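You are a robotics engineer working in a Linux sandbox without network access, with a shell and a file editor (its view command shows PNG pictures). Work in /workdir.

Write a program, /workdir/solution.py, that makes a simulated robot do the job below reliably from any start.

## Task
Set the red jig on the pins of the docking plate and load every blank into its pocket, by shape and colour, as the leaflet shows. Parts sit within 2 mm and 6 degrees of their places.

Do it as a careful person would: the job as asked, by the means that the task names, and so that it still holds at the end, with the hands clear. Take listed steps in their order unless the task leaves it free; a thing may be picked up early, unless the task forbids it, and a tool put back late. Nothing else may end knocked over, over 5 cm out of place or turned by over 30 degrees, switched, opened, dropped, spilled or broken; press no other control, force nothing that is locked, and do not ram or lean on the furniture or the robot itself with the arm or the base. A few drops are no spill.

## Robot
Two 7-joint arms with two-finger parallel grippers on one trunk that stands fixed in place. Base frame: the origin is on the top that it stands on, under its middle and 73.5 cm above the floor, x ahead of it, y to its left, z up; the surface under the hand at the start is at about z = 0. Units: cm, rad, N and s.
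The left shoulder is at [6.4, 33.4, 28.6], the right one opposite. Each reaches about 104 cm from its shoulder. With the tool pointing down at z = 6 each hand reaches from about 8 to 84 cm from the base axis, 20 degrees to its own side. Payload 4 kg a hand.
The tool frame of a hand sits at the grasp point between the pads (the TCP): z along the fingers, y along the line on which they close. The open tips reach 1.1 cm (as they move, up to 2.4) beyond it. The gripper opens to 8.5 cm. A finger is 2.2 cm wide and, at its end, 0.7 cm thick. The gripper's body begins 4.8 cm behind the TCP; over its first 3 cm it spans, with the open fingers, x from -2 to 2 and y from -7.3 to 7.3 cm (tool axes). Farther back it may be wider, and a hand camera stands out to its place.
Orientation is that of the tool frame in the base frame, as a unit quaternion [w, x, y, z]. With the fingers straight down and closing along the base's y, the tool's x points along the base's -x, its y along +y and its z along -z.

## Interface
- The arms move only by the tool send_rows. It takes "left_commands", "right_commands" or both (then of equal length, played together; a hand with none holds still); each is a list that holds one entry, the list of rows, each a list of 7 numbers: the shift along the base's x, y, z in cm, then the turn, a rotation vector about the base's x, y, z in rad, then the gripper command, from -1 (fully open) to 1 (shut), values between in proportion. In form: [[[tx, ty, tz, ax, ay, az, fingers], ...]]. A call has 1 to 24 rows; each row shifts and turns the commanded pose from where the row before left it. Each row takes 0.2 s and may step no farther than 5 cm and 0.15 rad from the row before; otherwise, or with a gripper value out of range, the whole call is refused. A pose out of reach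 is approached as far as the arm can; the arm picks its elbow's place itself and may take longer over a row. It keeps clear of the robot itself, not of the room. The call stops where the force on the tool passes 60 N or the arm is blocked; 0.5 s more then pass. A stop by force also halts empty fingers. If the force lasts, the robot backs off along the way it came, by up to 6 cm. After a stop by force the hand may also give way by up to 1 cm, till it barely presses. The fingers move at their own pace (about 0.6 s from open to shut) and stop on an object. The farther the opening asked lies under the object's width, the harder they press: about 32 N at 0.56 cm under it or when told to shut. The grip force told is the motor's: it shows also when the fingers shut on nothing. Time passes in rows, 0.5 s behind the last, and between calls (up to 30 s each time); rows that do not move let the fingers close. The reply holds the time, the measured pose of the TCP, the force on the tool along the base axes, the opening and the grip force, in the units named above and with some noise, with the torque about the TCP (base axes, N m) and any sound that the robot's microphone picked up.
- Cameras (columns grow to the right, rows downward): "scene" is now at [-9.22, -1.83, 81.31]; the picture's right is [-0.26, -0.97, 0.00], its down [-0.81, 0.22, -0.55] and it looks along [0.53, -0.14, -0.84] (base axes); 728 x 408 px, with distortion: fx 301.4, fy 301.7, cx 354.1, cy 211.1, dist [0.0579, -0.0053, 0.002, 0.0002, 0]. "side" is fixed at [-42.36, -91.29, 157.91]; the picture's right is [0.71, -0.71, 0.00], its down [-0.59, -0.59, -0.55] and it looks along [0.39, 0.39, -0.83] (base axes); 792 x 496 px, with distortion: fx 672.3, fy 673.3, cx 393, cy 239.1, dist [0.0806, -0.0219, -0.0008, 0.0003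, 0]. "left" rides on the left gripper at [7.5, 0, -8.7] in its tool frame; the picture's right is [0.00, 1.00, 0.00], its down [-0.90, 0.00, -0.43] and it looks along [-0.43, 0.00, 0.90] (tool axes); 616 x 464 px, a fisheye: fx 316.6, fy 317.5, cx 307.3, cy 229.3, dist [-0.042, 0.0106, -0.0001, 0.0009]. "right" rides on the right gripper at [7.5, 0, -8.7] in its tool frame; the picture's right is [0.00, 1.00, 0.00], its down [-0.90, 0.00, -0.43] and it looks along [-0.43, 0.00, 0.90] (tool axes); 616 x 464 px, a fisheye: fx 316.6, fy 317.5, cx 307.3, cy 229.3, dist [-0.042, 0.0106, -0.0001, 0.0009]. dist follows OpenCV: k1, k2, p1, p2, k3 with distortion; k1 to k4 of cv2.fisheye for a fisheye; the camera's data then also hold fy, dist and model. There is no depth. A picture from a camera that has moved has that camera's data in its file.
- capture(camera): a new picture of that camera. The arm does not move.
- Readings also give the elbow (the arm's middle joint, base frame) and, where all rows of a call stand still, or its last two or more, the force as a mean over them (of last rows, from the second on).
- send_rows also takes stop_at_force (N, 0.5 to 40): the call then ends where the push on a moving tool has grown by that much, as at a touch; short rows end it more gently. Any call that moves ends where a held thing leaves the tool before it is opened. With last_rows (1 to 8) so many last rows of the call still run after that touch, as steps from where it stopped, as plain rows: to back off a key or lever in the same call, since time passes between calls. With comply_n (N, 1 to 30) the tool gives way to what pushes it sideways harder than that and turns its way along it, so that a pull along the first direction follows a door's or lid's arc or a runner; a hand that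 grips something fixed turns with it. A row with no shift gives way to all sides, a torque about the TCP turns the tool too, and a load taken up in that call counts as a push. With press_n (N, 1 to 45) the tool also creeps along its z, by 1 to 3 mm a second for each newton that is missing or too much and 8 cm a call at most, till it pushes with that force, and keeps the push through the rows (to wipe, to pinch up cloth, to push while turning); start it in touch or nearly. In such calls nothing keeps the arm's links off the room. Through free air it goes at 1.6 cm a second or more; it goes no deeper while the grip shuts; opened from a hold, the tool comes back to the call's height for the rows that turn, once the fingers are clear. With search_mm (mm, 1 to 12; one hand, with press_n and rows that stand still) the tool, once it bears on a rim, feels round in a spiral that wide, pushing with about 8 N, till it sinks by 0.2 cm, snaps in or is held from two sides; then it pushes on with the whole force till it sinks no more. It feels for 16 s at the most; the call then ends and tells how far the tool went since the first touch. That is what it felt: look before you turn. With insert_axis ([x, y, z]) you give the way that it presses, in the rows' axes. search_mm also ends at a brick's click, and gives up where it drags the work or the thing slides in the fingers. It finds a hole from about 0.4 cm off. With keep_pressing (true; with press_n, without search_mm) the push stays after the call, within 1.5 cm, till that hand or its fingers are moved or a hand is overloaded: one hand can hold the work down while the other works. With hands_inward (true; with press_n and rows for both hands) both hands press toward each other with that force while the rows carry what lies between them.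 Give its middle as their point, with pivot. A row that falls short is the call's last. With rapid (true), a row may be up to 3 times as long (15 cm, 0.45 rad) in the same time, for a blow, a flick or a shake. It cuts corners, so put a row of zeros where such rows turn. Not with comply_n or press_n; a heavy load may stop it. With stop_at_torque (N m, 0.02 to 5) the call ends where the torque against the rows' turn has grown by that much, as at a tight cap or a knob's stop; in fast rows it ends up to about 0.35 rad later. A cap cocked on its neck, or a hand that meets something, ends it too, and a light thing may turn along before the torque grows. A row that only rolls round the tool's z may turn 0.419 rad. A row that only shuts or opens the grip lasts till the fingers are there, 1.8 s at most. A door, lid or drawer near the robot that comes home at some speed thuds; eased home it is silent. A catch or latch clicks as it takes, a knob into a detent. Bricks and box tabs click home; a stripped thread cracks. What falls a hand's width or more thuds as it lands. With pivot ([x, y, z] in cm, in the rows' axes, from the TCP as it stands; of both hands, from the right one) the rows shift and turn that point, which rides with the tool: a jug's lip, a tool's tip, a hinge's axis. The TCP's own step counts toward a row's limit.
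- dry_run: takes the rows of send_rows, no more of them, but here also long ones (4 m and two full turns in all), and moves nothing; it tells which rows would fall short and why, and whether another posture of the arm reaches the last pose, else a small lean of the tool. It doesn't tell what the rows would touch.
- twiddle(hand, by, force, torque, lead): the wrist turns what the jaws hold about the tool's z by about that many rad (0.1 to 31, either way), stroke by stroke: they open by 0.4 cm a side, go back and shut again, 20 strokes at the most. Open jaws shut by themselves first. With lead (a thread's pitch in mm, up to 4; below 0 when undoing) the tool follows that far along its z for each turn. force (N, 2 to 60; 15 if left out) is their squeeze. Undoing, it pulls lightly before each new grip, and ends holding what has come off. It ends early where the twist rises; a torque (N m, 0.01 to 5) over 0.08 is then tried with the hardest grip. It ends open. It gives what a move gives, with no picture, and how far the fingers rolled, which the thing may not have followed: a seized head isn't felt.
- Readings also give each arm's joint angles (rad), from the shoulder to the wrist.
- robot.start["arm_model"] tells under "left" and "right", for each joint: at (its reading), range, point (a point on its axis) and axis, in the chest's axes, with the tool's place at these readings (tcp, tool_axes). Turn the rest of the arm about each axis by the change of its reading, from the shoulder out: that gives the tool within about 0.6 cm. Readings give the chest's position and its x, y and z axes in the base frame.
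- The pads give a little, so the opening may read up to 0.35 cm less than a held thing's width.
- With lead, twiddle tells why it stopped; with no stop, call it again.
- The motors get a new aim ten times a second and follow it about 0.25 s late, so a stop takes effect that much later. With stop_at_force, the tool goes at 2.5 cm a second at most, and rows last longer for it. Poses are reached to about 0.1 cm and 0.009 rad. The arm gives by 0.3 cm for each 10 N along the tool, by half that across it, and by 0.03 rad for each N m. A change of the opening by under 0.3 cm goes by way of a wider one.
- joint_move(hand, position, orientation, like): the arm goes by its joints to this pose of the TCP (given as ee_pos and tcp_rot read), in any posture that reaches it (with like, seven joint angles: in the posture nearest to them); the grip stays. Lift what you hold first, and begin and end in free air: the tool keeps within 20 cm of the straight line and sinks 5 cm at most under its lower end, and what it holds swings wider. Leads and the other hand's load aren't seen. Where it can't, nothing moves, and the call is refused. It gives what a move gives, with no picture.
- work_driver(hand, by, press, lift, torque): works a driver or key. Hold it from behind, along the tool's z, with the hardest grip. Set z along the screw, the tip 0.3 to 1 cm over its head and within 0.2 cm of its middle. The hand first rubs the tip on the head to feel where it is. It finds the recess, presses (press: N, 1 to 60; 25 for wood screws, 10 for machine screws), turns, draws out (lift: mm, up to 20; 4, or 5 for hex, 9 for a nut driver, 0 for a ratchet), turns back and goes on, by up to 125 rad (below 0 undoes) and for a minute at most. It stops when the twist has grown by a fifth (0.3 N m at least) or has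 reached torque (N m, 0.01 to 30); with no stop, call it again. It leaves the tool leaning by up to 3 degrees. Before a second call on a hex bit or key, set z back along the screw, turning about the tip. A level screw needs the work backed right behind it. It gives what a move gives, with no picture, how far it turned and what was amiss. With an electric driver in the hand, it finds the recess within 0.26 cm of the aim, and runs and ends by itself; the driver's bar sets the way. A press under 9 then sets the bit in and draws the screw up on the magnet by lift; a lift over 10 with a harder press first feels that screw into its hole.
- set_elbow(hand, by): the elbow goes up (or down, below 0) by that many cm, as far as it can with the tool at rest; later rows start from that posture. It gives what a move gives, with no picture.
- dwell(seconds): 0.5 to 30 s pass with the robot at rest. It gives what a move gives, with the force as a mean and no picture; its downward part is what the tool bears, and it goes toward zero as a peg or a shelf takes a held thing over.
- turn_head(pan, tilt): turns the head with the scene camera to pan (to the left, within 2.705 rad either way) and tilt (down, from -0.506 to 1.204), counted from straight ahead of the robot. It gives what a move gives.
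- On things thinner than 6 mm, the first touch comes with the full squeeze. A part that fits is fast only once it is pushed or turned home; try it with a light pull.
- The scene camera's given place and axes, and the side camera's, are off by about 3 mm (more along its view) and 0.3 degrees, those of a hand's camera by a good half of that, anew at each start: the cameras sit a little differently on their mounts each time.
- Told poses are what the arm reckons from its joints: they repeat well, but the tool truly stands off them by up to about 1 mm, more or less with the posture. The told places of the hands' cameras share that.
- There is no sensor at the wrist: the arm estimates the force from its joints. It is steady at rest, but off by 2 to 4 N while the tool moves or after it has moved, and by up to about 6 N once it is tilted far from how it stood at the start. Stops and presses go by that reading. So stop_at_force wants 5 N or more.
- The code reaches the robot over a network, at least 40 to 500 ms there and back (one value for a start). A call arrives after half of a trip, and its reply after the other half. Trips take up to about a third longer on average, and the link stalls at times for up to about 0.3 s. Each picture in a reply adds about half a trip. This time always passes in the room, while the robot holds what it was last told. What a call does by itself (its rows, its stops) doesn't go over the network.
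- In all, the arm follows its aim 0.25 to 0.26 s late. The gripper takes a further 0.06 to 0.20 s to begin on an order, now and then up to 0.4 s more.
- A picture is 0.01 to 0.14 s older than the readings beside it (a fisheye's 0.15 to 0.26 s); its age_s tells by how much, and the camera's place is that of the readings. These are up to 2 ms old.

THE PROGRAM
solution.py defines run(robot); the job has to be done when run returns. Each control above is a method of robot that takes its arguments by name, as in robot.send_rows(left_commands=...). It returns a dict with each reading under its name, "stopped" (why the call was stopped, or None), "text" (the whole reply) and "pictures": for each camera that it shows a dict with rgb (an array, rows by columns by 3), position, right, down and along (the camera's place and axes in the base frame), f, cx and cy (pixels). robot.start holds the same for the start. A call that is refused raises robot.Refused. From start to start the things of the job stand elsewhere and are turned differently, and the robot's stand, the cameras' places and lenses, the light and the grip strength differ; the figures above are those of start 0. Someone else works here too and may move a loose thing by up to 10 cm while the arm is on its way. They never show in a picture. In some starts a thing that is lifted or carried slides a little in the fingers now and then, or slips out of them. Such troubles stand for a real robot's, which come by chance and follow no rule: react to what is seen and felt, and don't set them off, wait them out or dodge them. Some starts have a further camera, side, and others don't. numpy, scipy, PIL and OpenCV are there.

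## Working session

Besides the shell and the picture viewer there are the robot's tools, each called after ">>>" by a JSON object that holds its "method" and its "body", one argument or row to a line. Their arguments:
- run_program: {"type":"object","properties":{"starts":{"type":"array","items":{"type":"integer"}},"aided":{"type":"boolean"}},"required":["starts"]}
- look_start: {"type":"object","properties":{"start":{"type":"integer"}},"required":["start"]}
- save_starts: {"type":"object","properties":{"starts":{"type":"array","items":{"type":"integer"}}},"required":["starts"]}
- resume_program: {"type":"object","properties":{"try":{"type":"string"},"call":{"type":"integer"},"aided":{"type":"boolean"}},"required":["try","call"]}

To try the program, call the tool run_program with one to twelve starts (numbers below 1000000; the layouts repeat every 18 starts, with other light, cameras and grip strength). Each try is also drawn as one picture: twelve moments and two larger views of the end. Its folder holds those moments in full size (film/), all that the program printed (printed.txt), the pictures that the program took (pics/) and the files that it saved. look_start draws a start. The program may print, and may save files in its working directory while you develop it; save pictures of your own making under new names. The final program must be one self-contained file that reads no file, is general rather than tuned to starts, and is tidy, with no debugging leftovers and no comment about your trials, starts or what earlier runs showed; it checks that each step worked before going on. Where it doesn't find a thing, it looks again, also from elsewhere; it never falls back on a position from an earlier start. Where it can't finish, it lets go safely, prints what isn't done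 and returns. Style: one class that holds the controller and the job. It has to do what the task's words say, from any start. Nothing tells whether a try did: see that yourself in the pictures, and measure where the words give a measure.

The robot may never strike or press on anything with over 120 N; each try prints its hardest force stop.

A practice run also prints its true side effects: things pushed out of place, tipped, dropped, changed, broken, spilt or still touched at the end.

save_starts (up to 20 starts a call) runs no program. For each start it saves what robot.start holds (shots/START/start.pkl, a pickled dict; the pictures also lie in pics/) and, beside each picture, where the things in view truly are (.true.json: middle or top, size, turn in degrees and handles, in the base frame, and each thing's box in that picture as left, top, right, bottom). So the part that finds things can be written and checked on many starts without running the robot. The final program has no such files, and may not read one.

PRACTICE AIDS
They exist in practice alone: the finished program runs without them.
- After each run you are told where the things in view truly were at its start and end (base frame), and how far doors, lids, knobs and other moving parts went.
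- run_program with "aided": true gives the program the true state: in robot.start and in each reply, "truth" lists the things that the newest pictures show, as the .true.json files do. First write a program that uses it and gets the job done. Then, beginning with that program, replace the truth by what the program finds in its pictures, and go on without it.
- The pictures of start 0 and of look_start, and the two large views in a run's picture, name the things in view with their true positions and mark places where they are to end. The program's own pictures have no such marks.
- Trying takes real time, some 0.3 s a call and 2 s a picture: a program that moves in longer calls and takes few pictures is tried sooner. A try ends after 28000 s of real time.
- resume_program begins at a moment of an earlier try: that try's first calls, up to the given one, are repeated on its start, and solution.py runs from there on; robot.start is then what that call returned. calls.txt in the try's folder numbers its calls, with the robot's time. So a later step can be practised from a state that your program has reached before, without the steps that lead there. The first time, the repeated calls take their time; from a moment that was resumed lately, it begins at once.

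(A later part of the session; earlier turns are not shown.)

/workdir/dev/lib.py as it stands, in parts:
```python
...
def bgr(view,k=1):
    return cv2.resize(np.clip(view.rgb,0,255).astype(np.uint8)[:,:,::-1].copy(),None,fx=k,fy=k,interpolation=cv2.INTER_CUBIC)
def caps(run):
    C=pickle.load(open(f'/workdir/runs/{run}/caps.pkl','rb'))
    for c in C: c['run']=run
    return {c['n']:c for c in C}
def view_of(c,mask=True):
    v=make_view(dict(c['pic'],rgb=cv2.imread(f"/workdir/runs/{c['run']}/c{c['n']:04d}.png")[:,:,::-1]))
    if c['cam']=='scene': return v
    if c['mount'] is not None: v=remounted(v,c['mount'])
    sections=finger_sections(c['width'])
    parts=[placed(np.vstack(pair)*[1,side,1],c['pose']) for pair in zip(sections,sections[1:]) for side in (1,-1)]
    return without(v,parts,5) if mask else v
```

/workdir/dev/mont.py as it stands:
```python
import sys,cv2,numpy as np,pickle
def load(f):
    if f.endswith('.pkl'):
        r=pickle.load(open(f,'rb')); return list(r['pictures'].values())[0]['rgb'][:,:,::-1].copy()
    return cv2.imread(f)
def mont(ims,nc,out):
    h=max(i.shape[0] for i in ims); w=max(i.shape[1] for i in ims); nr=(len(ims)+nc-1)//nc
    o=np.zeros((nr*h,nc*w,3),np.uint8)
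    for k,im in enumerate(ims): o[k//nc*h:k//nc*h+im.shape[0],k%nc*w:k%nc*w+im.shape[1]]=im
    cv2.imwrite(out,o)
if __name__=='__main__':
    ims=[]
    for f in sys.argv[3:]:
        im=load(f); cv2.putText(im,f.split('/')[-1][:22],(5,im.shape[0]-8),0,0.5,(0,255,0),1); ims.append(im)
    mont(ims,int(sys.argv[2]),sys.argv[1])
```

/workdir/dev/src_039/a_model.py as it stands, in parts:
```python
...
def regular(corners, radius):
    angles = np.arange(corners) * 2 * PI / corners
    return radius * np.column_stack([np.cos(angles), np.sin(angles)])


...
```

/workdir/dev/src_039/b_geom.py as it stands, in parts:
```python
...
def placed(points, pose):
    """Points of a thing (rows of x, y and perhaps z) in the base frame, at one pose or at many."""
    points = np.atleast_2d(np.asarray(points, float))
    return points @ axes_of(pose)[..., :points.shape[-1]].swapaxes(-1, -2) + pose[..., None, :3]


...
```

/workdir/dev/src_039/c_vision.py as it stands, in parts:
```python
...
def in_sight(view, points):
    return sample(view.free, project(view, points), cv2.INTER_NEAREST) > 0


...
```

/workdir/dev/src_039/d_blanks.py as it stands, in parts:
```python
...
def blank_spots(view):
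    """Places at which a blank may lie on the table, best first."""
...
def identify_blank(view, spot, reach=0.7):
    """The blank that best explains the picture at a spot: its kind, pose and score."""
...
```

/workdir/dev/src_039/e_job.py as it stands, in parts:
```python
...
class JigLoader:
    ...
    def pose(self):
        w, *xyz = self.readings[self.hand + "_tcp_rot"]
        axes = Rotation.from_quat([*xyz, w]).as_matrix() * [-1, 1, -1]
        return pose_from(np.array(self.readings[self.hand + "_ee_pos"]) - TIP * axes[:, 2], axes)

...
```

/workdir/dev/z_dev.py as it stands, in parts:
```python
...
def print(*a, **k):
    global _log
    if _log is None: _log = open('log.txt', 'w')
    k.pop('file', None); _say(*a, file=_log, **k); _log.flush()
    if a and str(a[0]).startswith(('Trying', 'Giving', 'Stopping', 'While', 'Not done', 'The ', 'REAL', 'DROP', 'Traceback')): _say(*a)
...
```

```bash
cd /workdir && for r in runs/0[34]*_start*/log.txt; do echo -n "$r: "; grep "grip/set_fingers" $r | sed 's/.* w \([0-9.]*\) F.*/\1/' | sort -n | tr '\n' ' ' | cut -c1-250; echo; done 2>/dev/null | tail -45
```

```text
runs/034_start6009/log.txt: 0.0 1.76 2.6 2.6 2.6 2.6 2.6 2.6 2.64 2.8 2.8 2.8 2.8 2.8 2.8 2.8 2.84 3.8 

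runs/034_start6011/log.txt: 1.77 2.61 2.61 2.61 2.61 2.61 2.61 2.61 2.81 2.81 2.81 2.81 2.81 2.81 2.81 2.84 2.84 

runs/034_start6013/log.txt: 1.76 2.6 2.6 2.6 2.6 2.6 2.6 2.6 2.8 2.8 2.8 2.8 2.8 2.8 2.83 2.83 2.83 

runs/034_start6015/log.txt: 1.76 2.61 2.61 2.61 2.61 2.61 2.61 2.61 2.61 2.81 2.81 2.81 2.81 2.81 2.81 2.85 2.85 

runs/035_start6009/log.txt: 1.76 2.6 2.6 2.6 2.6 2.6 2.6 2.6 2.8 2.8 2.8 2.8 2.8 2.8 2.8 2.84 

runs/035_start6011/log.txt: 1.77 2.61 2.61 2.61 2.61 2.61 2.61 2.61 2.81 2.81 2.81 2.81 2.81 2.81 2.84 2.84 2.84 

runs/035_start6014/log.txt: 1.75 2.59 2.59 2.59 2.59 2.59 2.59 2.59 2.59 2.59 2.8 2.8 2.8 2.8 2.8 2.8 2.8 2.83 

runs/036_start6009/log.txt: 1.76 2.6 2.6 2.6 2.6 2.6 2.6 2.6 2.6 2.64 2.8 2.8 2.8 2.8 2.8 2.8 2.8 2.84 2.84 

runs/036_start6011/log.txt: 1.77 2.61 2.61 2.61 2.61 2.61 2.61 2.64 2.81 2.81 2.81 2.81 2.81 2.81 2.81 2.81 2.84 2.84 

runs/036_start6014/log.txt: 1.75 2.59 2.59 2.59 2.59 2.59 2.59 2.59 2.59 2.8 2.8 2.8 2.8 2.8 2.8 2.8 2.8 2.8 2.8 2.83 2.83 

runs/037_start6009/log.txt: 0.0 1.76 2.6 2.6 2.6 2.6 2.6 2.6 2.6 2.6 2.6 2.6 2.8 2.8 2.8 2.8 2.8 2.8 2.8 2.8 2.8 2.8 2.8 2.8 2.8 4.0 

runs/037_start6011/log.txt: 1.77 2.61 2.61 2.61 2.61 2.61 2.61 2.61 2.61 2.61 2.61 2.64 2.81 2.81 2.81 2.81 2.81 2.81 2.81 2.81 2.81 2.81 2.81 2.84 2.99 2.99 

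runs/037_start6014/log.txt: 0.0 1.75 2.59 2.59 2.59 2.59 2.59 2.59 2.59 2.59 2.8 2.8 2.8 2.8 2.8 2.8 2.8 2.8 2.8 2.8 2.8 2.83 2.9 2.97 3.81 

runs/039_start7009/log.txt: 1.77 2.58 2.58 2.58 2.58 2.58 2.58 2.58 2.58 2.79 2.79 2.79 2.79 2.79 2.79 2.86 2.86 2.86 3.81 

runs/039_start7011/log.txt: 1.75 2.61 2.61 2.61 2.61 2.61 2.61 2.61 2.64 2.81 2.81 2.81 2.81 2.81 2.81 2.81 2.84 3.8 

runs/039_start7019/log.txt: 1.75 2.6 2.6 2.6 2.6 2.6 2.6 2.6 2.8 2.8 2.8 2.8 2.8 2.8 2.8 2.8 2.8 2.8 2.8 2.85 

runs/040_start7002/log.txt: 1.76 1.76 2.6 2.6 2.6 2.6 2.6 2.6 2.6 2.6 2.6 2.6 2.79 2.79 2.79 2.79 2.79 2.79 2.79 2.79 2.79 2.79 2.83 

runs/040_start7004/log.txt: 1.78 2.59 2.59 2.59 2.59 2.59 2.59 2.59 2.59 2.59 2.59 2.59 2.81 2.81 2.81 2.81 2.81 2.81 2.81 2.85 2.85 2.85 

runs/040_start7006/log.txt: 1.76 2.6 2.6 2.6 2.6 2.6 2.6 2.6 2.6 2.6 2.8 2.8 2.8 2.8 2.8 2.8 2.8 2.8 2.8 2.8 2.8 2.84 3.79 

runs/040_start7008/log.txt: 0.0 0.0 0.0 0.0 0.0 0.0 0.0 1.75 2.58 2.58 2.58 2.58 2.58 2.58 2.58 2.58 2.58 2.81 2.81 2.81 2.81 2.81 2.81 2.81 2.81 2.81 2.85 2.85 2.85 3.76 3.76 3.76 3.8 3.8 3.8 3.8 3.8 3.8 3.8 3.8 3.8 3.8 3.8 

runs/040_start7010/log.txt: 0.0 0.0 1.76 2.6 2.6 2.6 2.6 2.6 2.6 2.6 2.6 2.6 2.64 2.8 2.8 2.8 2.8 2.8 2.8 2.8 2.8 2.8 2.8 2.8 2.8 2.8 2.8 2.8 2.8 2.8 2.84 2.84 3.2 3.6 3.8 4.0 4.0 

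runs/040_start7011/log.txt: 1.75 2.61 2.61 2.61 2.61 2.61 2.61 2.61 2.61 2.61 2.81 2.81 2.81 2.81 2.81 2.81 2.81 2.81 2.81 2.81 2.84 3.8 3.8 
```

```bash
cd /workdir && sed -n 104,128p runs/040_start7008/log.txt | cut -c1-300; python - <<'E'
import cv2, numpy as np
ims=[cv2.imread('runs/040_start7008/c%04d.png'%n) for n in (50,61,111,118)]
cv2.imwrite('/tmp/m.png', np.vstack([np.hstack(ims[:2]),np.hstack(ims[2:])]))
E
cat src/d_blanks.py
```

```text
PLAN ('white', 'right', 0.1, 2.6, 1.2, array([ 47.36, -38.06,   0.7 ,  -2.34,   0.  ,   0.  ]), array([44.1 ,  3.12,  1.9 , -1.57,  0.  ,  0.  ]), '')
  [89] t181/378 take/follow/move/send  r 16 [ 47.393 -38.177   5.15   -2.345  -0.006  -0.004] w 3.8 F [-1.9, 0.5, 0.9] q [-0.   0.6  0.1  1.9 -0.1  0.6  1. ]  
  [90] capture right bring2/bring/take/observe/capture
MAP white(47,-38)0.87 beech(41,-23)0.86 white(42,-29)0.84 gold(27,-28)0.82 blue(45,-29)0.81 yellow(37,-34)0.67 black(29,-33)0.66 beech(29,-19)0.77 gold(18,0)0.70 yellow(32,-10)0.76 black(6,-19)0.83 blue(44,-10)0.81
PLAN ('white', 'right', -2.5, 2.6, 1.2, array([ 47.35, -38.2 ,   0.7 ,  -2.34,   0.  ,   0.  ]), array([44.1 ,  3.12,  1.9 , -1.57,  0.  ,  0.  ]), '')
  [92] t185/388 take/grip/move/send  r 11 [ 47.334 -38.288   0.68   -2.336   0.001   0.002] w 3.8 F [-0.7, 0.2, 1.3] q [-0.1  0.7  0.1  2.  -0.1  0.5  1.1]  
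  [93] t187/390 take/grip/set_fingers/send  r 2 [ 47.324 -38.288   0.69   -2.336   0.001   0.002] w 2.58 F [-2.1, 0.4, 0.9] q [-0.1  0.7  0.1  2.  -0.1  0.5  1.1]  
DROP white 4 18
  [95] t190/395 grip/follow/move/send  r 1 [ 45.953 -20.503   3.4    -2.013   0.006   0.001] w 4.6 F [-3.4, -1.3, 0.4] q [ 0.4  0.6  0.1  1.9 -0.1  0.6  0.9]  
  [96] t191/396 move/send/set_fingers/send  r 2 [ 45.953 -20.503   3.41   -2.01    0.006   0.001] w 3.8 F [-2.7, -0.4, 0.7] q [ 0.4  0.6  0.1  1.9 -0.1  0.6  0.9]  
Trying again: the white piece slipped out of the fingers.
  [97] t193/399 find_astray/rise/move/send  r 6 [ 46.023 -20.523   8.96   -2.01    0.006   0.001] w 3.8 F [-2.4, 0.5, -0.1] q [ 0.4  0.5  0.1  1.9 -0.1  0.7  0.9]  
  [98] t194/401 bring/find_astray/set_fingers/send  r 2 [ 46.013 -20.523   8.94   -2.01    0.006   0.001] w 8.51 F [-1.9, 0.3, -0.8] q [ 0.4  0.5  0.1  1.9 -0.1  0.7  0.9]  
  [100] t197/406 travel/follow/move/send  r 11 [ 46.387 -26.354  12.06   -1.172  -0.002  -0.001] w 8.51 F [-2.5, 1.0, 1.5] q [ 0.   0.4 -0.2  1.9  0.1  0.8  1.7]  
  [101] capture right bring/find_astray/look_round/look_at/capture
  [103] t201/414 travel/follow/move/send  r 17 [ 46.435 -26.35   12.1    -2.969   0.      0.002] w 8.51 F [-3.2, 0.1, -0.2] q [ 0.4  0.4  0.3  1.9 -0.2  0.8  0.2]  
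  [104] capture right bring/find_astray/look_round/look_at/capture
  [106] t206/424 travel/follow/move/send  r 17 [ 46.403 -26.363  12.05    1.52    0.003  -0.003] w 8.51 F [-0.1, -0.7, -0.5] q [ 0.7  0.5  0.8  1.9 -0.5  0.9 -1.3]  
  [107] capture right bring/find_astray/look_round/look_at/capture
MAP white(47,-30)0.88 beech(23,-41)0.87 beech(41,-23)0.86 white(42,-29)0.84 gold(27,-28)0.82 black(29,-33)0.79 beech(29,-19)0.77 yellow(37,-34)0.67 gold(18,0)0.70 yellow(32,-10)0.76 black(6,-19)0.83 blue(44,-10)0.81
MAP white(47,-30)0.88 beech(41,-23)0.86 white(42,-29)0.84 gold(27,-28)0.82 blue(44,-10)0.81 black(29,-33)0.79 yellow(32,-10)0.76 yellow(37,-34)0.67 beech(23,-41)0.87 beech(29,-19)0.77 gold(18,0)0.70 black(6,-19)0.83
MAP white(47,-30)0.88 beech(41,-23)0.86 white(42,-29)0.84 gold(27,-28)0.82 blue(44,-10)0.81 black(29,-33)0.79 beech(29,-19)0.77 yellow(37,-34)0.67 yellow(32,-10)0.76 beech(23,-41)0.87 gold(18,0)0.70 black(6,-19)0.83
ASTRAY [('white', array([ 47.39, -30.27,   1.4 ,   1.25,   0.  ,   0.  ]), np.float64(0.88), '')] [35.91  6.03  1.8   4.71  0.    0.  ]
PLAN None
  [108] t225/467 take/<genexpr>/choose/raise_elbow set_elbow r 0 [ 46.407 -26.38   12.05    1.52    0.002  -0.004] w 8.51 F [-0.7, 0.4, 0.7] q [ 0.5  0.5  0.5  1.9 -0.3  0.9 -1.5]  


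def ring_votes(view, grid, step):
    """How well edges close round each point of a level grid at about a blank's size (0 to 1)."""
    maps, votes = edge_maps(view, grid, 8), []
    size = int(np.ceil(2.3 / step))
    for index in range(16):
        way = np.array([np.cos(index * PI / 8), np.sin(index * PI / 8)])
        kernel = np.zeros((2 * size + 1, 2 * size + 1), np.uint8)
        for radius, aside in product(np.arange(1.2, 2.05, step / 2), np.arange(-0.4, 0.41, step / 2)):
            column, row = np.round((radius * way + aside * way[::-1] * [-1, 1]) / step).astype(int) + size
            kernel[row, column] = 1
        votes.append(cv2.dilate(maps[index % 8], kernel, borderValue=0))
    return cv2.GaussianBlur(np.mean(votes, axis=0), (0, 0), 0.25 / step)


def peaks_of(grid, values, size, least):
    """The points of a grid whose values are the highest within so many cells, best first."""
    peaks = (values == cv2.dilate(values, np.ones((2 * size + 1, 2 * size + 1), np.uint8))) & (values > least)
    return list(grid[peaks][np.argsort(-values[peaks])])


def blank_spots(view):
    """Places at which a blank may lie on the table, best first."""
    above = view.place[2] - BLANK_HEIGHT
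    step = float(np.clip(1.3 * above / view.focus[0], 0.12, 0.25))
    grid = level_grid(np.array([*view.place[:2], BLANK_HEIGHT]), min(1.7 * above + 3, 90), step)
    seen = np.argwhere(in_sight(view, grid[::8, ::8])) * 8
    if not len(seen):
        return []
    grid = grid[seen[:, 0].min():seen[:, 0].max() + 1, seen[:, 1].min():seen[:, 1].max() + 1]
    return peaks_of(grid, ring_votes(view, grid, step), int(np.ceil(2.3 / step)), 0.25)


def blank_colours(view, polygon, pose):
    """What a blank's top, its whole body and the ground round it look like."""
    inside = np.vstack([outline(polygon, 0.3)[:, :2] * share for share in (0.2, 0.5, 0.8)])
    points, _, seen = facing_edges(view, outline(polygon, 0.2, -0.6, -0.05, face=0), pose)
    top = sample(view.rgb, project(view, placed(inside, pose)))
    body = np.vstack([top, sample(view.rgb, project(view, np.vstack([points[seen], pose[:3]])))])
    ring = pose[:3] + np.column_stack([regular(32, 3.0), np.full(32, -0.8)])
    ground = sample(view.rgb, project(view, ring[in_sight(view, ring) | (np.arange(32) == 0)]))
    return top, body, ground


def colour_doubts(top, body, ground, on_table=True):
    """For each kind of blank, how much the colours speak against it (0 to 1)."""
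    def doubt(value, sure, never):
        return float(np.clip((value - sure) / (never - sure), 0, 1))

    tinted = np.ptp(ground, axis=1) > 0.25 * (ground.max(axis=1) + 20)
    pink = np.log(np.median(top, axis=0) + 15) @ [1, -2, 1]
    other = max(doubt(pink, 0.27, 0.5), doubt(tinted.mean(), 0.25, 0.55) * on_table)
    ground = np.median(ground, axis=0) + 15
    cast = np.clip(ground / ground.mean(), 0.85, 1.15) if tinted.mean() < 0.25 else 1.0
    top, body = (top + 15) / cast, (body + 15) / cast
    warmth = np.log(body[:, :2].mean(axis=1) / body[:, 2])
    warm, cold = np.percentile(warmth, 95), -np.percentile(warmth, 15)
    light = np.log(np.median(top.mean(axis=1)) / ground.mean())
    dark = np.log(np.percentile(body.mean(axis=1), 8) / ground.mean())
    doubts = {
        "white": [doubt(abs(np.median(warmth)), 0.18, 0.4), doubt(light, 0.05, -0.3)],
        "blue": [doubt(cold, 0.3, 0.1)],
        "yellow": [doubt(warm, 0.25, -0.05), doubt(light, -0.1, -0.5) * on_table],
        "gold": [doubt(warm, 0.6, 0.2)],
        "black": [doubt(abs(np.median(warmth)), 0.22, 0.45), doubt(dark, -0.7, -0.2)],
        "beech": [doubt(warm, 0.15, -0.15), doubt(np.median(warmth), 0.55, 0.85), doubt(light, -0.2, -0.7) * on_table],
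    }
    return {kind: max(other, *doubts[kind]) for kind in doubts}


def doubts_in(views, kind, pose):
    """How much the colours in each view speak against a blank of this kind at a pose, on any ground."""
    colours = [blank_colours(view, SHAPES[kind].outline, pose) for view in views if in_sight(view, [pose[:3]]).all()]
    return [colour_doubts(*seen, on_table=False)[kind] for seen in colours] or [1.0]


def pixel_size(view, point):
    """How much of a level face at a point one pixel covers."""
    return np.linalg.norm(view.place - point) ** 1.5 / (view.place[2] - point[2]) ** 0.5 / view.focus[0]


def turns_of(shape):
    return np.arange(0, 2 * PI / shape.repeats - 1e-6, PI / 30 if shape is not ROUND else PI)


def identify_blank(view, spot, reach=0.7):
    """The blank that best explains the picture at a spot: its kind, pose and score."""
    pixel = pixel_size(view, spot)
    step = float(np.clip(pixel, 0.05, 0.2))
    maps = edge_maps(view, level_grid(spot, reach + 5, step), 18)
    matches = []
    for shape in (NAME, HEXAGON, ROUND, SHIELD):
        edges = blank_edges(shape)
        score, pose = search_edges([(view, maps)], spot, step, edges, turns_of(shape), reach)
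        fit = fit_edges([view], edges, pose, [0.2, 0.2, 0, 0.1 * (shape is not ROUND), 0, 0], (2, 1.5))
        doubts = colour_doubts(*blank_colours(view, shape.outline, fit.pose))
        matches += [SimpleNamespace(kind=kind, pose=fit.pose, pixel=pixel,
                                    score=(score + fit.closeness - doubts[kind]) / 2)
                    for kind in BLANKS if BLANKS[kind] is shape]
    return max(matches, key=lambda match: match.score)


def fallen_spots(views, near):
    """Places round a point, at any height, at which several views agree that a blank may lie; best first."""
    grids = [level_grid(np.array([*near[:2], height]), 17, 0.15) for height in np.arange(BLANK_HEIGHT, 4.3, 0.4)]
    votes = np.array([np.mean([ring_votes(view, grid, 0.15) for view in views], axis=0) for grid in grids])
    grid = np.take_along_axis(np.array(grids), votes.argmax(axis=0)[None, ..., None], axis=0)[0]
    return peaks_of(grid, votes.max(axis=0), 6, 0.15)


def fallen_fits(views, kind, spot):
    """Fits of a blank near a spot: level, leaning, standing on its sides, and upside down where that matters."""
    shape, edges = SHAPES[kind], blank_edges(SHAPES[kind])
    sights = [(view, broad_edge_maps(view, spot, 8, 0.1)) for view in views]

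    def fitted(pose, turn, lean, mirror=1):
        return fit_edges(views, edges * [mirror, 1, 1, mirror, 1, 1], pose, [0.3, 0.3, 0.3, turn, lean, lean],
                         (9, 6, 4, 3, 2), silhouette=kind == "black")

    found = [search_edges([sight], spot, 0.1, edges, turns_of(shape), 1.0) for sight in sights]
    for turn in max(found, key=lambda pair: pair[0])[1][3] + np.array((0, PI) if shape.repeats == 1 else (0,)):
        for height in {spot[2], BLANK_HEIGHT}:
            yield fitted(pose_of(*spot[:2], height, turn), 0.15 * (shape is not ROUND), 0.02)
        for lean in regular(6, 0.35):
            yield fitted(pose_of(*spot, turn, *lean), 0.15 * (shape is not ROUND), 0.2)
        if shape is NAME:
            fit = fitted(pose_of(*spot, turn), 0.15, 0.02, mirror=-1)
            yield changed(fit, pose=combined(fit.pose, pose_of(0, 0, -BLANK_HEIGHT, 0, 0, PI)))
    for (way, height), ground in product(shape.sides, (0, PLATE_HEIGHT, PLATE_HEIGHT + JIG_HEIGHT)):
        stance = pose_of(0, 0, ground + height - spot[2], 0, -way, PI / 2)
        yield fitted(search_edges(sights, spot, 0.1, edges, np.arange(0, 2 * PI, PI / 15), 2.0, stance)[1], 0.15, 0.02)


def trace_blank(views, kind, near, solids):
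    """A blank of a known kind near a place that rests on the solids, however it lies; or None."""
    def clear(pose, under):
        return all(solid_gap(body, placed([(0, 0, -under)], pose)).item() > 0 for body in solids)

    def borne(pose):
        lowered = placed(skin_of(kind), raised(pose, -0.45))
        return lowered[:, 2].min() > -0.85 and any(solid_gap(body, lowered).min() < 0.1 for body in solids)

    best = None
    spots = (spot for spot in fallen_spots(views, near)
             if clear(pose_of(*spot), 0.35) and min(doubts_in(views, kind, pose_of(*spot))) < 0.9)
    for fit in (fit for spot in islice(spots, 10) for fit in fallen_fits(views, kind, spot)):
        pose = resting(fit.pose, RESTING_HEIGHTS, 0.25)
        score = fit.closeness * min(fit.count / 80, 1) - min(doubts_in(views, kind, pose)) / 2
        score -= 0.3 * min(np.hypot(*axes_of(pose)[:2, 2]), 0.3)
        if score > (best.score if best else LIKELY) and clear(pose, 0.65) and borne(pose):
            best = SimpleNamespace(kind=kind, pose=pose, score=score, pixel=0.0)
    return best


def perched(blank):
    """Whether a loose blank lies otherwise than flat on the table."""
    return blank.pose[2] > BLANK_HEIGHT + 0.2 or axes_of(blank.pose)[2, 2] < 0.5


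def fit_held_blank(view, kind, pose, hand):
    """A held blank as it is seen; it may lie a little off along the fingers' width, or have slid down."""
    shape, fits = SHAPES[kind], []
    for shift, slide in product((0, -0.15, 0.15), (0, 0.3, 0.55)):
        guess = raised(pose, -slide) + pose_of(*shift * axes_of(hand)[:, 0])
        freedom = [0.1, 0.1, 0.08 if slide else 0.04, 0.01 * (shape is not ROUND), 0, 0]
        fit = fit_edges([view], blank_edges(shape, 0.1), guess, freedom, (6, 3, 2))
        fits.append((fit.share - 0.2 * (slide > 0) - 0.1 * abs(shift), fit))
    return max(fits, key=lambda pair: pair[0])[1]
```

View /tmp/m.png

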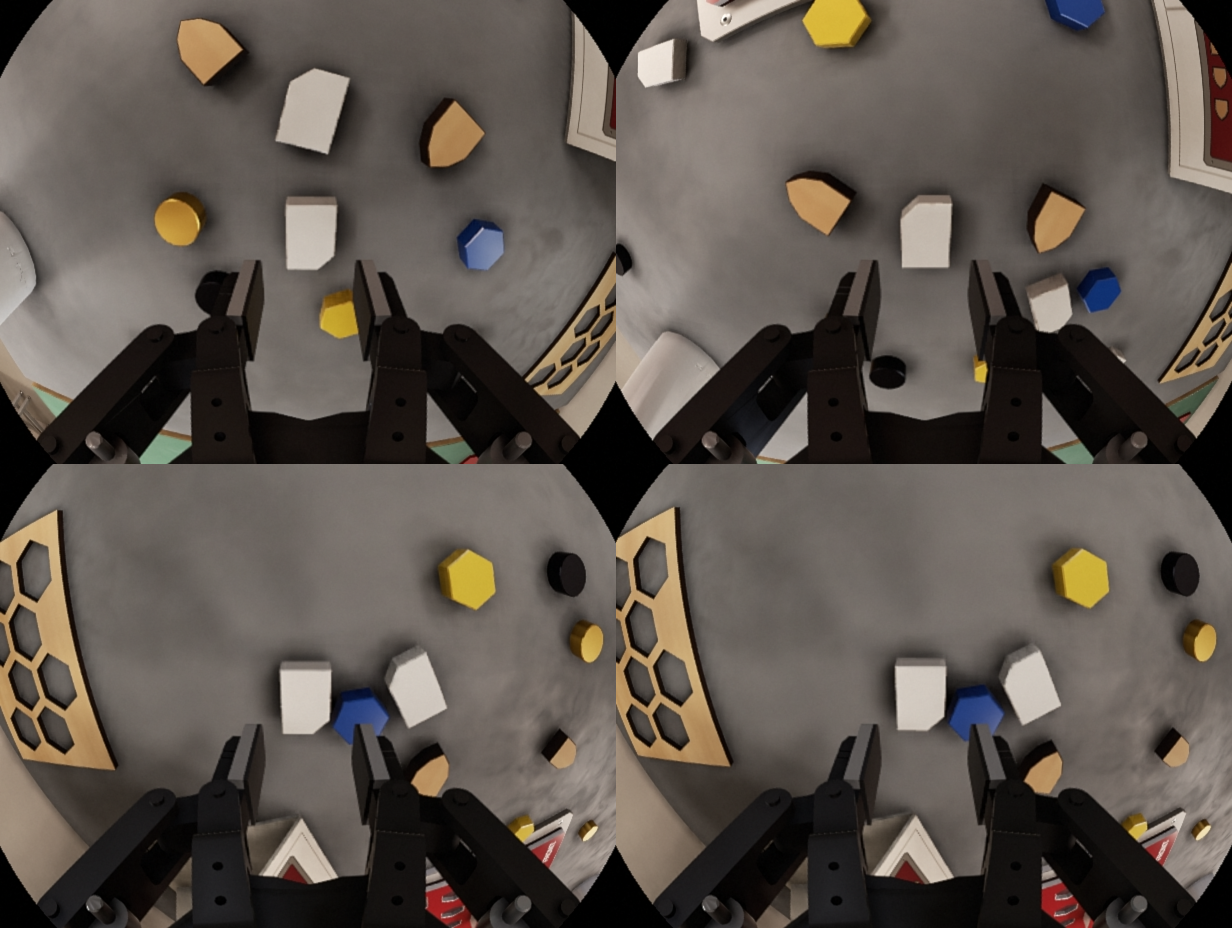

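```bash
cd /workdir && cat dev/lib.py; cat dev/t30.py; cat src/c_vision.py
```

```text
import sys,pickle,glob,json,time
sys.path.insert(0,'/workdir/dev')
from mont import mont
from cam import shot
_src=''.join(open(f).read() for f in sorted(glob.glob('/workdir/src/[a-y]_*.py')))
exec(compile(_src,'core','exec'))
np.set_printoptions(precision=2,suppress=True,linewidth=200)
def draw(im,view,pts,col,k=1):
    for u in project(view,pts):
        if np.all(np.abs(u)<5000): cv2.circle(im,tuple(((u+.5)*k).astype(int).tolist()),1 if k>1 else 0,col,-1)
def bgr(view,k=1):
    return cv2.resize(np.clip(view.rgb,0,255).astype(np.uint8)[:,:,::-1].copy(),None,fx=k,fy=k,interpolation=cv2.INTER_CUBIC)
def caps(run):
    C=pickle.load(open(f'/workdir/runs/{run}/caps.pkl','rb'))
    for c in C: c['run']=run
    return {c['n']:c for c in C}
def view_of(c,mask=True):
    v=make_view(dict(c['pic'],rgb=cv2.imread(f"/workdir/runs/{c['run']}/c{c['n']:04d}.png")[:,:,::-1]))
    if c['cam']=='scene': return v
    if c['mount'] is not None: v=remounted(v,c['mount'])
    sections=finger_sections(c['width'])
    parts=[placed(np.vstack(pair)*[1,side,1],c['pose']) for pair in zip(sections,sections[1:]) for side in (1,-1)]
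    return without(v,parts,5) if mask else v
from fin import *
np.set_printoptions(precision=2, suppress=True, linewidth=200)
run='038_start7009'; plate=pose_of(36,6,0.8,-PI/2)
sc=raw(f'/workdir/runs/{run}/pics/000_scene.png'); leaflet=spot_leaflet(sc,plate)[1]
J,P=job_of(run,plate,leaflet)
V=[masked(P[c],8.5,J.mount) for c in (95,98,101)]
J.readings={'right_tcp_rot':[0,0,1,0],'right_ee_pos':[20,-8,14]}
for v in V: J.note_blanks(v)
print([(b.kind,b.pose[:2],round(b.score,2)) for b in J.loose])
screens=[J.leaflet_corners(),body_of('jig',J.jig.pose)]
b=trace_blank([without(v,screens) for v in V],'white',pose_of(19,-5,3),J.solids()); print(b)
if b:
    J.loose.append(b)
    for v in V: J.note_blanks(v)
    print([(b.kind,b.pose[:2],round(b.score,2)) for b in J.loose])
    for tight in (False,True):
        pl=J.plans(b,J.target_of(3),tight); print(tight,len(pl),[(p.hand,round(p.cost,1),p.width,p.pick) for p in pl[:4]])
    pickle.dump((J.loose,leaflet,J.jig),open('/tmp/s7009.pkl','wb'))
    gold=J.neighbours([b]); print([(g.kind,g.pose[:2]) for g in gold])
    for g in gold:
        pl=[p for p in J.plans(g,J.target_of(3)) if p.place is None]; print(g.kind,len(pl),[(p.hand,round(p.cost,1),p.width,p.pick) for p in pl[:2]])
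    J.loose=[x for x in J.loose if x is not gold[-1]]
    pl=J.plans(b,J.target_of(3)); print(len(pl),[(p.hand,round(p.cost,1),p.width,p.pick) for p in pl[:2]])


# ---------------------------------------------------------------- pictures

def make_view(picture):
    left, _, right = np.linalg.svd(np.array([picture["right"], picture["down"], picture["along"]]))
    rgb = np.asarray(picture["rgb"], np.float32)
    view = SimpleNamespace(
        rgb=rgb, place=np.array(picture["position"], float), axes=left @ right,
        focus=np.array([picture["f"], picture.get("fy", picture["f"])]),
        centre=np.array([picture["cx"], picture["cy"]]), dist=picture.get("dist", np.zeros(5)),
        fisheye=picture.get("model") == "fisheye", free=np.zeros(rgb.shape[:2], np.uint8))
    view.free[3:-3, 3:-3] = 1
    if view.fisheye:
        rows, columns = np.indices(view.free.shape)
        view.free[np.hypot(columns - view.centre[0], rows - view.centre[1]) > 0.99 * view.focus[0]] = 0
    return view


def changed(view, **fields):
    return SimpleNamespace(**{**vars(view), **fields})


def remounted(view, mount):
    """The view of a camera that is shifted and turned a little on its mount."""
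    return changed(view, place=view.place + mount[:3] @ view.axes,
                   axes=Rotation.from_rotvec(mount[3:]).as_matrix().T @ view.axes)


def project(view, points):
    local = (np.asarray(points) - view.place) @ view.axes.T
    k = view.dist
    if view.fisheye:
        radius = np.hypot(local[..., 0], local[..., 1]) + 1e-9
        angle = np.arctan2(radius, local[..., 2])
        bent = angle * np.polyval([k[3], k[2], k[1], k[0], 1], np.minimum(angle, 1.5) ** 2)
        return local[..., :2] * (bent / radius)[..., None] * view.focus + view.centre
    depth = np.maximum(local[..., 2], 1e-3)
    x, y = local[..., 0] / depth, local[..., 1] / depth
    square = x * x + y * y
    bend = np.polyval([k[4], k[1], k[0], 1], np.minimum(square, 4))
    return np.stack([x * bend + 2 * k[2] * x * y + k[3] * (square + 2 * x * x),
                     y * bend + 2 * k[3] * x * y + k[2] * (square + 2 * y * y)], -1) * view.focus + view.centre


def sample(image, pixels, how=cv2.INTER_LINEAR):
    grid = np.clip(pixels, -9, 9999).astype(np.float32)
    values = cv2.remap(image, grid.reshape(grid.shape[0], -1, 2), None, how)
    return values.reshape(grid.shape[:-1] + image.shape[2:])


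def in_sight(view, points):
    return sample(view.free, project(view, points), cv2.INTER_NEAREST) > 0


def without(view, bodies, margin=2):
    """The view with what convex bodies hide masked out."""
    hidden = np.zeros_like(view.free)
    for body in bodies:
        hull = cv2.convexHull(np.clip(project(view, body), -2000, 2000).round().astype(np.int32))
        cv2.fillConvexPoly(hidden, hull, 1)
    hidden = cv2.dilate(hidden, np.ones((2 * margin + 1, 2 * margin + 1), np.uint8))
    return changed(view, free=view.free * (1 - hidden))


def level_grid(centre, half, step):
    count = int(np.ceil(half / step))
    x, y = np.meshgrid(*2 * [np.arange(-count, count + 1) * step])
    return np.stack([x, y, 0 * x], axis=-1) + centre[:3]


def redness(rgb):
    return (rgb[..., 0] - np.maximum(rgb[..., 1], rgb[..., 2])) / (rgb[..., 0] + 20)


def edge_maps(view, grid, bins):
    """How sharp an edge crosses each point of a level grid (0 to 1), for each way it may face."""
    pixels = project(view, grid)
    free = sample(view.free, pixels, cv2.INTER_NEAREST)
    patch = cv2.GaussianBlur(sample(view.rgb, pixels), (0, 0), 0.7)
    dy, dx = np.gradient(patch, axis=(0, 1))
    xx, xy, yy = (dx * dx).sum(axis=2), (dx * dy).sum(axis=2), (dy * dy).sum(axis=2)
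    maps = np.empty((bins,) + free.shape, np.float32)
    for index in range(bins):
        cos, sin = float(np.cos(index * PI / bins)), float(np.sin(index * PI / bins))
        square = np.maximum(cos * cos * xx + 2 * cos * sin * xy + sin * sin * yy, 0)
        across, along = np.sqrt(square), np.sqrt(np.maximum(xx + yy - square, 0))
        shift = np.array([round(3 * sin), round(3 * cos)])
        beside = np.minimum(np.roll(across, shift, (0, 1)), np.roll(across, -shift, (0, 1)))
        sharp = np.maximum(across - 0.7 * beside - 1.2 * along, 0)
        maps[index] = free * sharp / (sharp + 5)
    return maps


def broad_edge_maps(view, centre, half, step):
    """Edge maps round a centre with the edges broadened, for a coarse search."""
    maps = edge_maps(view, level_grid(centre, half, step), 12)
    return np.array([cv2.dilate(layer, np.ones((2, 2), np.uint8)) for layer in maps])


def facing_edges(view, edges, pose, grow=0.0, silhouette=False):
    """Points on a thing's edges, the ways that these run, and which of them the camera sees (or sees outlined)."""
    axes = axes_of(pose)
    normals = edges[:, 3:5] @ axes[:, :2].T
    points = edges[:, :3] @ axes.T + pose[:3] + grow * normals * (edges[:, 2:3] >= 0)
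    towards = (view.place - points) / np.linalg.norm(view.place - points, axis=1, keepdims=True)
    side, face = (towards * normals).sum(axis=1) > 0.12, towards @ axes[:, 2] * edges[:, 5] > 0.05
    return points, edges[:, 3:5] @ [axes[:, 1], -axes[:, 0]], side ^ face if silhouette else side | face


def shift_scores(view, maps, centre, step, edges, pose, span):
    """How well a thing's edges lie on the edge maps round a centre, for each shift by up to so many cells."""
    windows = np.lib.stride_tricks.sliding_window_view(maps, 2 * span[::-1] + 1, axis=(1, 2))
    points, runs, seen = facing_edges(view, edges, pose)
    rays = points[seen] - view.place
    flat = view.place + rays * (centre[2] - view.place[2]) / rays[:, 2:]
    runs = runs[seen] - rays * runs[seen, 2:] / rays[:, 2:]
    cells = np.round((flat - centre[:3])[:, :2] / step).astype(int) + maps.shape[1] // 2 - span
    cells = np.clip(cells, 0, np.array(windows.shape[2:0:-1]) - 1)
    ways = np.round(np.arctan2(runs[:, 0], -runs[:, 1]) * len(maps) / PI).astype(int) % len(maps)
    return windows[ways, cells[:, 1], cells[:, 0]].mean(axis=0)


def search_edges(sights, centre, step, edges, yaws, reach, stance=0.0):
    """The best score, and its pose, of a thing near a centre in pairs of a view and its edge maps."""
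    span = np.broadcast_to(np.round(np.asarray(reach) / step).astype(int), 2)
    best = (-1.0, None)
    for yaw in yaws:
        pose = pose_of(*centre[:3], yaw) + stance
        scores = np.mean([shift_scores(view, maps, centre, step, edges, pose, span) for view, maps in sights], axis=0)
        row, column = np.unravel_index(scores.argmax(), scores.shape)
        if scores[row, column] > best[0]:
            best = (float(scores[row, column]), pose + pose_of(*(np.array([column, row]) - span) * step, 0))
    return best


def edge_offsets(view, pixels, normals, reach, into_red):
    """How far along its normal the nearest clear edge lies from each pixel, and its weight."""
    steps = np.arange(-reach - 1, reach + 1.01, 0.25)
    line = pixels[:, None] + steps[:, None] * normals[:, None]
    beside = normals[:, None, ::-1] * [-1, 1]
    profile = sum(sample(view.rgb, line + side * beside, cv2.INTER_CUBIC) for side in (-1, 0, 1)) / 3
    slope = (profile[:, 6:] - profile[:, :-6]) / 1.5
    slope = slope[..., 0] - slope[..., 1] if into_red else np.linalg.norm(slope, axis=2)
    steps = steps[4:-4]
    before, here, after = slope[:, :-2], slope[:, 1:-1], slope[:, 2:]
    peaks = np.where((here >= before) & (here > after), here, 0)
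    chosen = np.arange(len(pixels)), (peaks / (1 + (steps / reach) ** 2)).argmax(axis=1)
    bend = np.minimum(before[chosen] - 2 * here[chosen] + after[chosen], -1e-6)
    offsets = steps[chosen[1]] + 0.25 * np.clip((before[chosen] - after[chosen]) / (2 * bend), -0.5, 0.5)
    strength = np.maximum(peaks[chosen] - 2, 0)
    return offsets, strength / (strength + 6)


def fit_edges(views, edges, pose, freedom, reaches, into_red=False, silhouette=False, mount_freedom=0.0):
    """Refine a pose, and the camera's mount, till the thing's edges lie on those in the views.

    The freedoms are the expected errors of the first guess; the outline may also look a little
    too large or small. The result holds the pose, the mount's correction, the count and the share
    of the visible edge points that were met, and how closely they were met (0 to 1).
    """
    spread = np.concatenate([freedom, [0.04], np.broadcast_to(mount_freedom, 6)])
    loose = np.flatnonzero(spread)
    first = np.concatenate([pose, np.zeros(7)])
    state = first.copy()

    def pixels_at(view, values, slide=0.0):
        points, runs, _ = facing_edges(view, edges, values[:6], values[6])
        return project(remounted(view, values[7:]), points + slide * runs)

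    for reach in reaches:
        slopes, offsets, weights = [], [], []
        for view in views:
            pixels = pixels_at(view, state)
            normals = (pixels_at(view, state, 0.01) - pixels)[:, ::-1] * [-1, 1]
            normals /= np.linalg.norm(normals, axis=1, keepdims=True) + 1e-12
            seen = facing_edges(view, edges, state[:6], silhouette=silhouette)[2]
            seen &= sample(view.free, pixels, cv2.INTER_NEAREST) > 0
            if seen.any():
                found = edge_offsets(view, pixels[seen], normals[seen], reach, into_red)
                offsets.append(found[0])
                weights.append(found[1])
                moved = [pixels_at(view, state + 1e-4 * np.eye(13)[index]) for index in loose]
                slopes.append(((np.array(moved) - pixels) * normals).sum(axis=2).T[seen] / 1e-4)
        if not slopes:
            return SimpleNamespace(pose=first[:6], mount=first[7:], count=0, share=0.0, closeness=0.0)
        slopes, offsets, weights = np.vstack(slopes), np.concatenate(offsets), np.concatenate(weights)
        change, prior = np.zeros(len(loose)), spread[loose] ** -2.0
        for _ in range(6):
            robust = weights / (1 + ((offsets - slopes @ change) / max(0.7, reach / 2)) ** 2) ** 2
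            change = np.linalg.solve(slopes.T @ (slopes * robust[:, None]) + np.diag(prior),
                                     slopes.T @ (robust * offsets) + prior * (first - state)[loose])
        state[loose] += change
    misses = np.where(weights > 0.25, np.abs(offsets - slopes @ change), np.inf)
    return SimpleNamespace(pose=state[:6], mount=state[7:], count=int((misses < 0.9).sum()),
                           share=float((misses < 0.9).mean()), closeness=float(np.mean(1 / (1 + (misses / 0.6) ** 4))))


def spot_plate(view, centre, reach):
    """The docking plate's rough pose within reach of a centre, and how well it matches."""
    centre = np.array([*centre[:2], PLATE_HEIGHT])
    maps = broad_edge_maps(view, centre, reach + 19, 0.3)
    return search_edges([(view, maps)], centre, 0.3, outline(PLATE, 1.0), np.radians(np.arange(-134, -45, 2)), reach)


def spot_jig(view, centre, reach):
    """The jig's rough pose within reach of a centre, and how well it matches."""
    step = float(np.clip(np.linalg.norm(view.place - centre[:3]) / view.focus[0], 0.2, 0.3))
    maps = broad_edge_maps(view, centre, reach + 17, step)
    return search_edges([(view, maps)], centre, step, jig_edges(0.8), np.radians(np.arange(0, 360, 2)), reach)


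def spot_leaflet(view, plate):
    """The leaflet's pose behind the plate, by its red pictures and white margins, and the match."""
    red = [(x + dx, y + dy) for x, y in SHEET_PICTURES for dx in (-2.8, 0, 2.8) for dy in (-2, 0, 2)]
    white = [(x, y) for x in (-20, -10, 0, 10, 20) for y in (1, 3, 6, 9, 12, 16, 19, 22)]
    white += [(x, y) for x in (-15, -5, 5, 15) for y in (0.8, 14.2)]
    around = [(x, -1.2) for x in range(-20, 21, 4)] + [(x, y) for x in (-22.2, 22.2) for y in (1, 4, 7)]
    points = sheet_points(*np.array(red + white + around, float).T)
    tint = np.minimum(redness(view.rgb) - np.median(redness(view.rgb)), 0.25) / 0.25
    light = view.rgb.min(axis=2) / 255
    best = (-1.0, placed([(0, 22)], plate)[0].tolist()[:2] + [plate[3]])
    for half, step, turns in ((24, 1.0, np.arange(-20, 21, 4)), (1.5, 0.25, np.arange(-3, 3.1, 0.5))):
        x, y, yaw = best[1]
        shifts = level_grid(np.array([x, y, 0]), half, step).reshape(-1, 1, 3)
        for turn in yaw + np.radians(turns):
            pixels = project(view, placed(points, pose_of(0, 0, 0, turn)) + shifts)
            tints, lights = sample(tint, pixels), sample(light, pixels)
            sheet = slice(len(red), len(red) + len(white))
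            scores = (tints[:, :len(red)].mean(axis=1) - np.abs(tints[:, sheet]).mean(axis=1)
                      + lights[:, sheet].mean(axis=1) - lights[:, sheet.stop:].mean(axis=1))
            if scores.max() > best[0]:
                best = (float(scores.max()), [*shifts[scores.argmax(), 0, :2], turn])
    return best[0], pose_of(*best[1][:2], 0, best[1][2])
```

```bash
cd /workdir && cat > dev/t31.py <<'E'
from lib import *
C=caps('040_start7008')
ims=[]
for n in (58,61,90,101,104,107,111,118):
    c=C[n]; v=view_of(c)
    sp=blank_spots(v)
    near=[(i,s[:2]) for i,s in enumerate(sp) if np.hypot(s[0]-45,s[1]+29)<5]
    b=identify_blank(v,np.array([45.0,-28.8,1.4]))
    print(n,len(sp),near,'| at blue:',b.kind,b.pose[:2],round(b.score,2),round(b.pixel,3), in_sight(v,placed(regular(8,2.2),b.pose)).all())
    ims.append(bgr(v))
cv2.imwrite('/tmp/m.png',np.vstack([np.hstack(ims[2:4]),np.hstack(ims[4:6])]))
E
python dev/t31.py
```

```text
58 15 [(4, array([ 45.15, -28.56])), (5, array([ 41.43, -28.92]))] | at blue: blue [ 45.33 -28.65] 0.77 0.074 True
61 18 [(4, array([ 45.15, -28.58]))] | at blue: blue [ 45.27 -28.62] 0.82 0.089 False
90 14 [(4, array([ 41.47, -28.92])), (6, array([ 45.19, -28.8 ]))] | at blue: blue [ 45.22 -28.7 ] 0.72 0.058 True
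101 26 [(9, array([ 41.43, -28.81])), (10, array([ 47.31, -30.37]))] | at blue: blue [ 44.82 -28.2 ] 0.74 0.079 True
104 29 [(5, array([ 47.43, -30.34])), (6, array([ 41.55, -28.9 ]))] | at blue: blue [ 44.9  -28.21] 0.77 0.079 True
107 21 [(9, array([ 41.47, -28.94])), (10, array([ 47.35, -30.38]))] | at blue: blue [ 44.84 -28.25] 0.8 0.072 True
111 19 [(9, array([ 47.38, -30.42])), (10, array([ 41.38, -28.98]))] | at blue: blue [ 44.82 -28.23] 0.62 0.059 False
118 19 [(9, array([ 41.46, -28.98])), (10, array([ 47.34, -30.42]))] | at blue: blue [ 44.78 -28.24] 0.65 0.059 False
```

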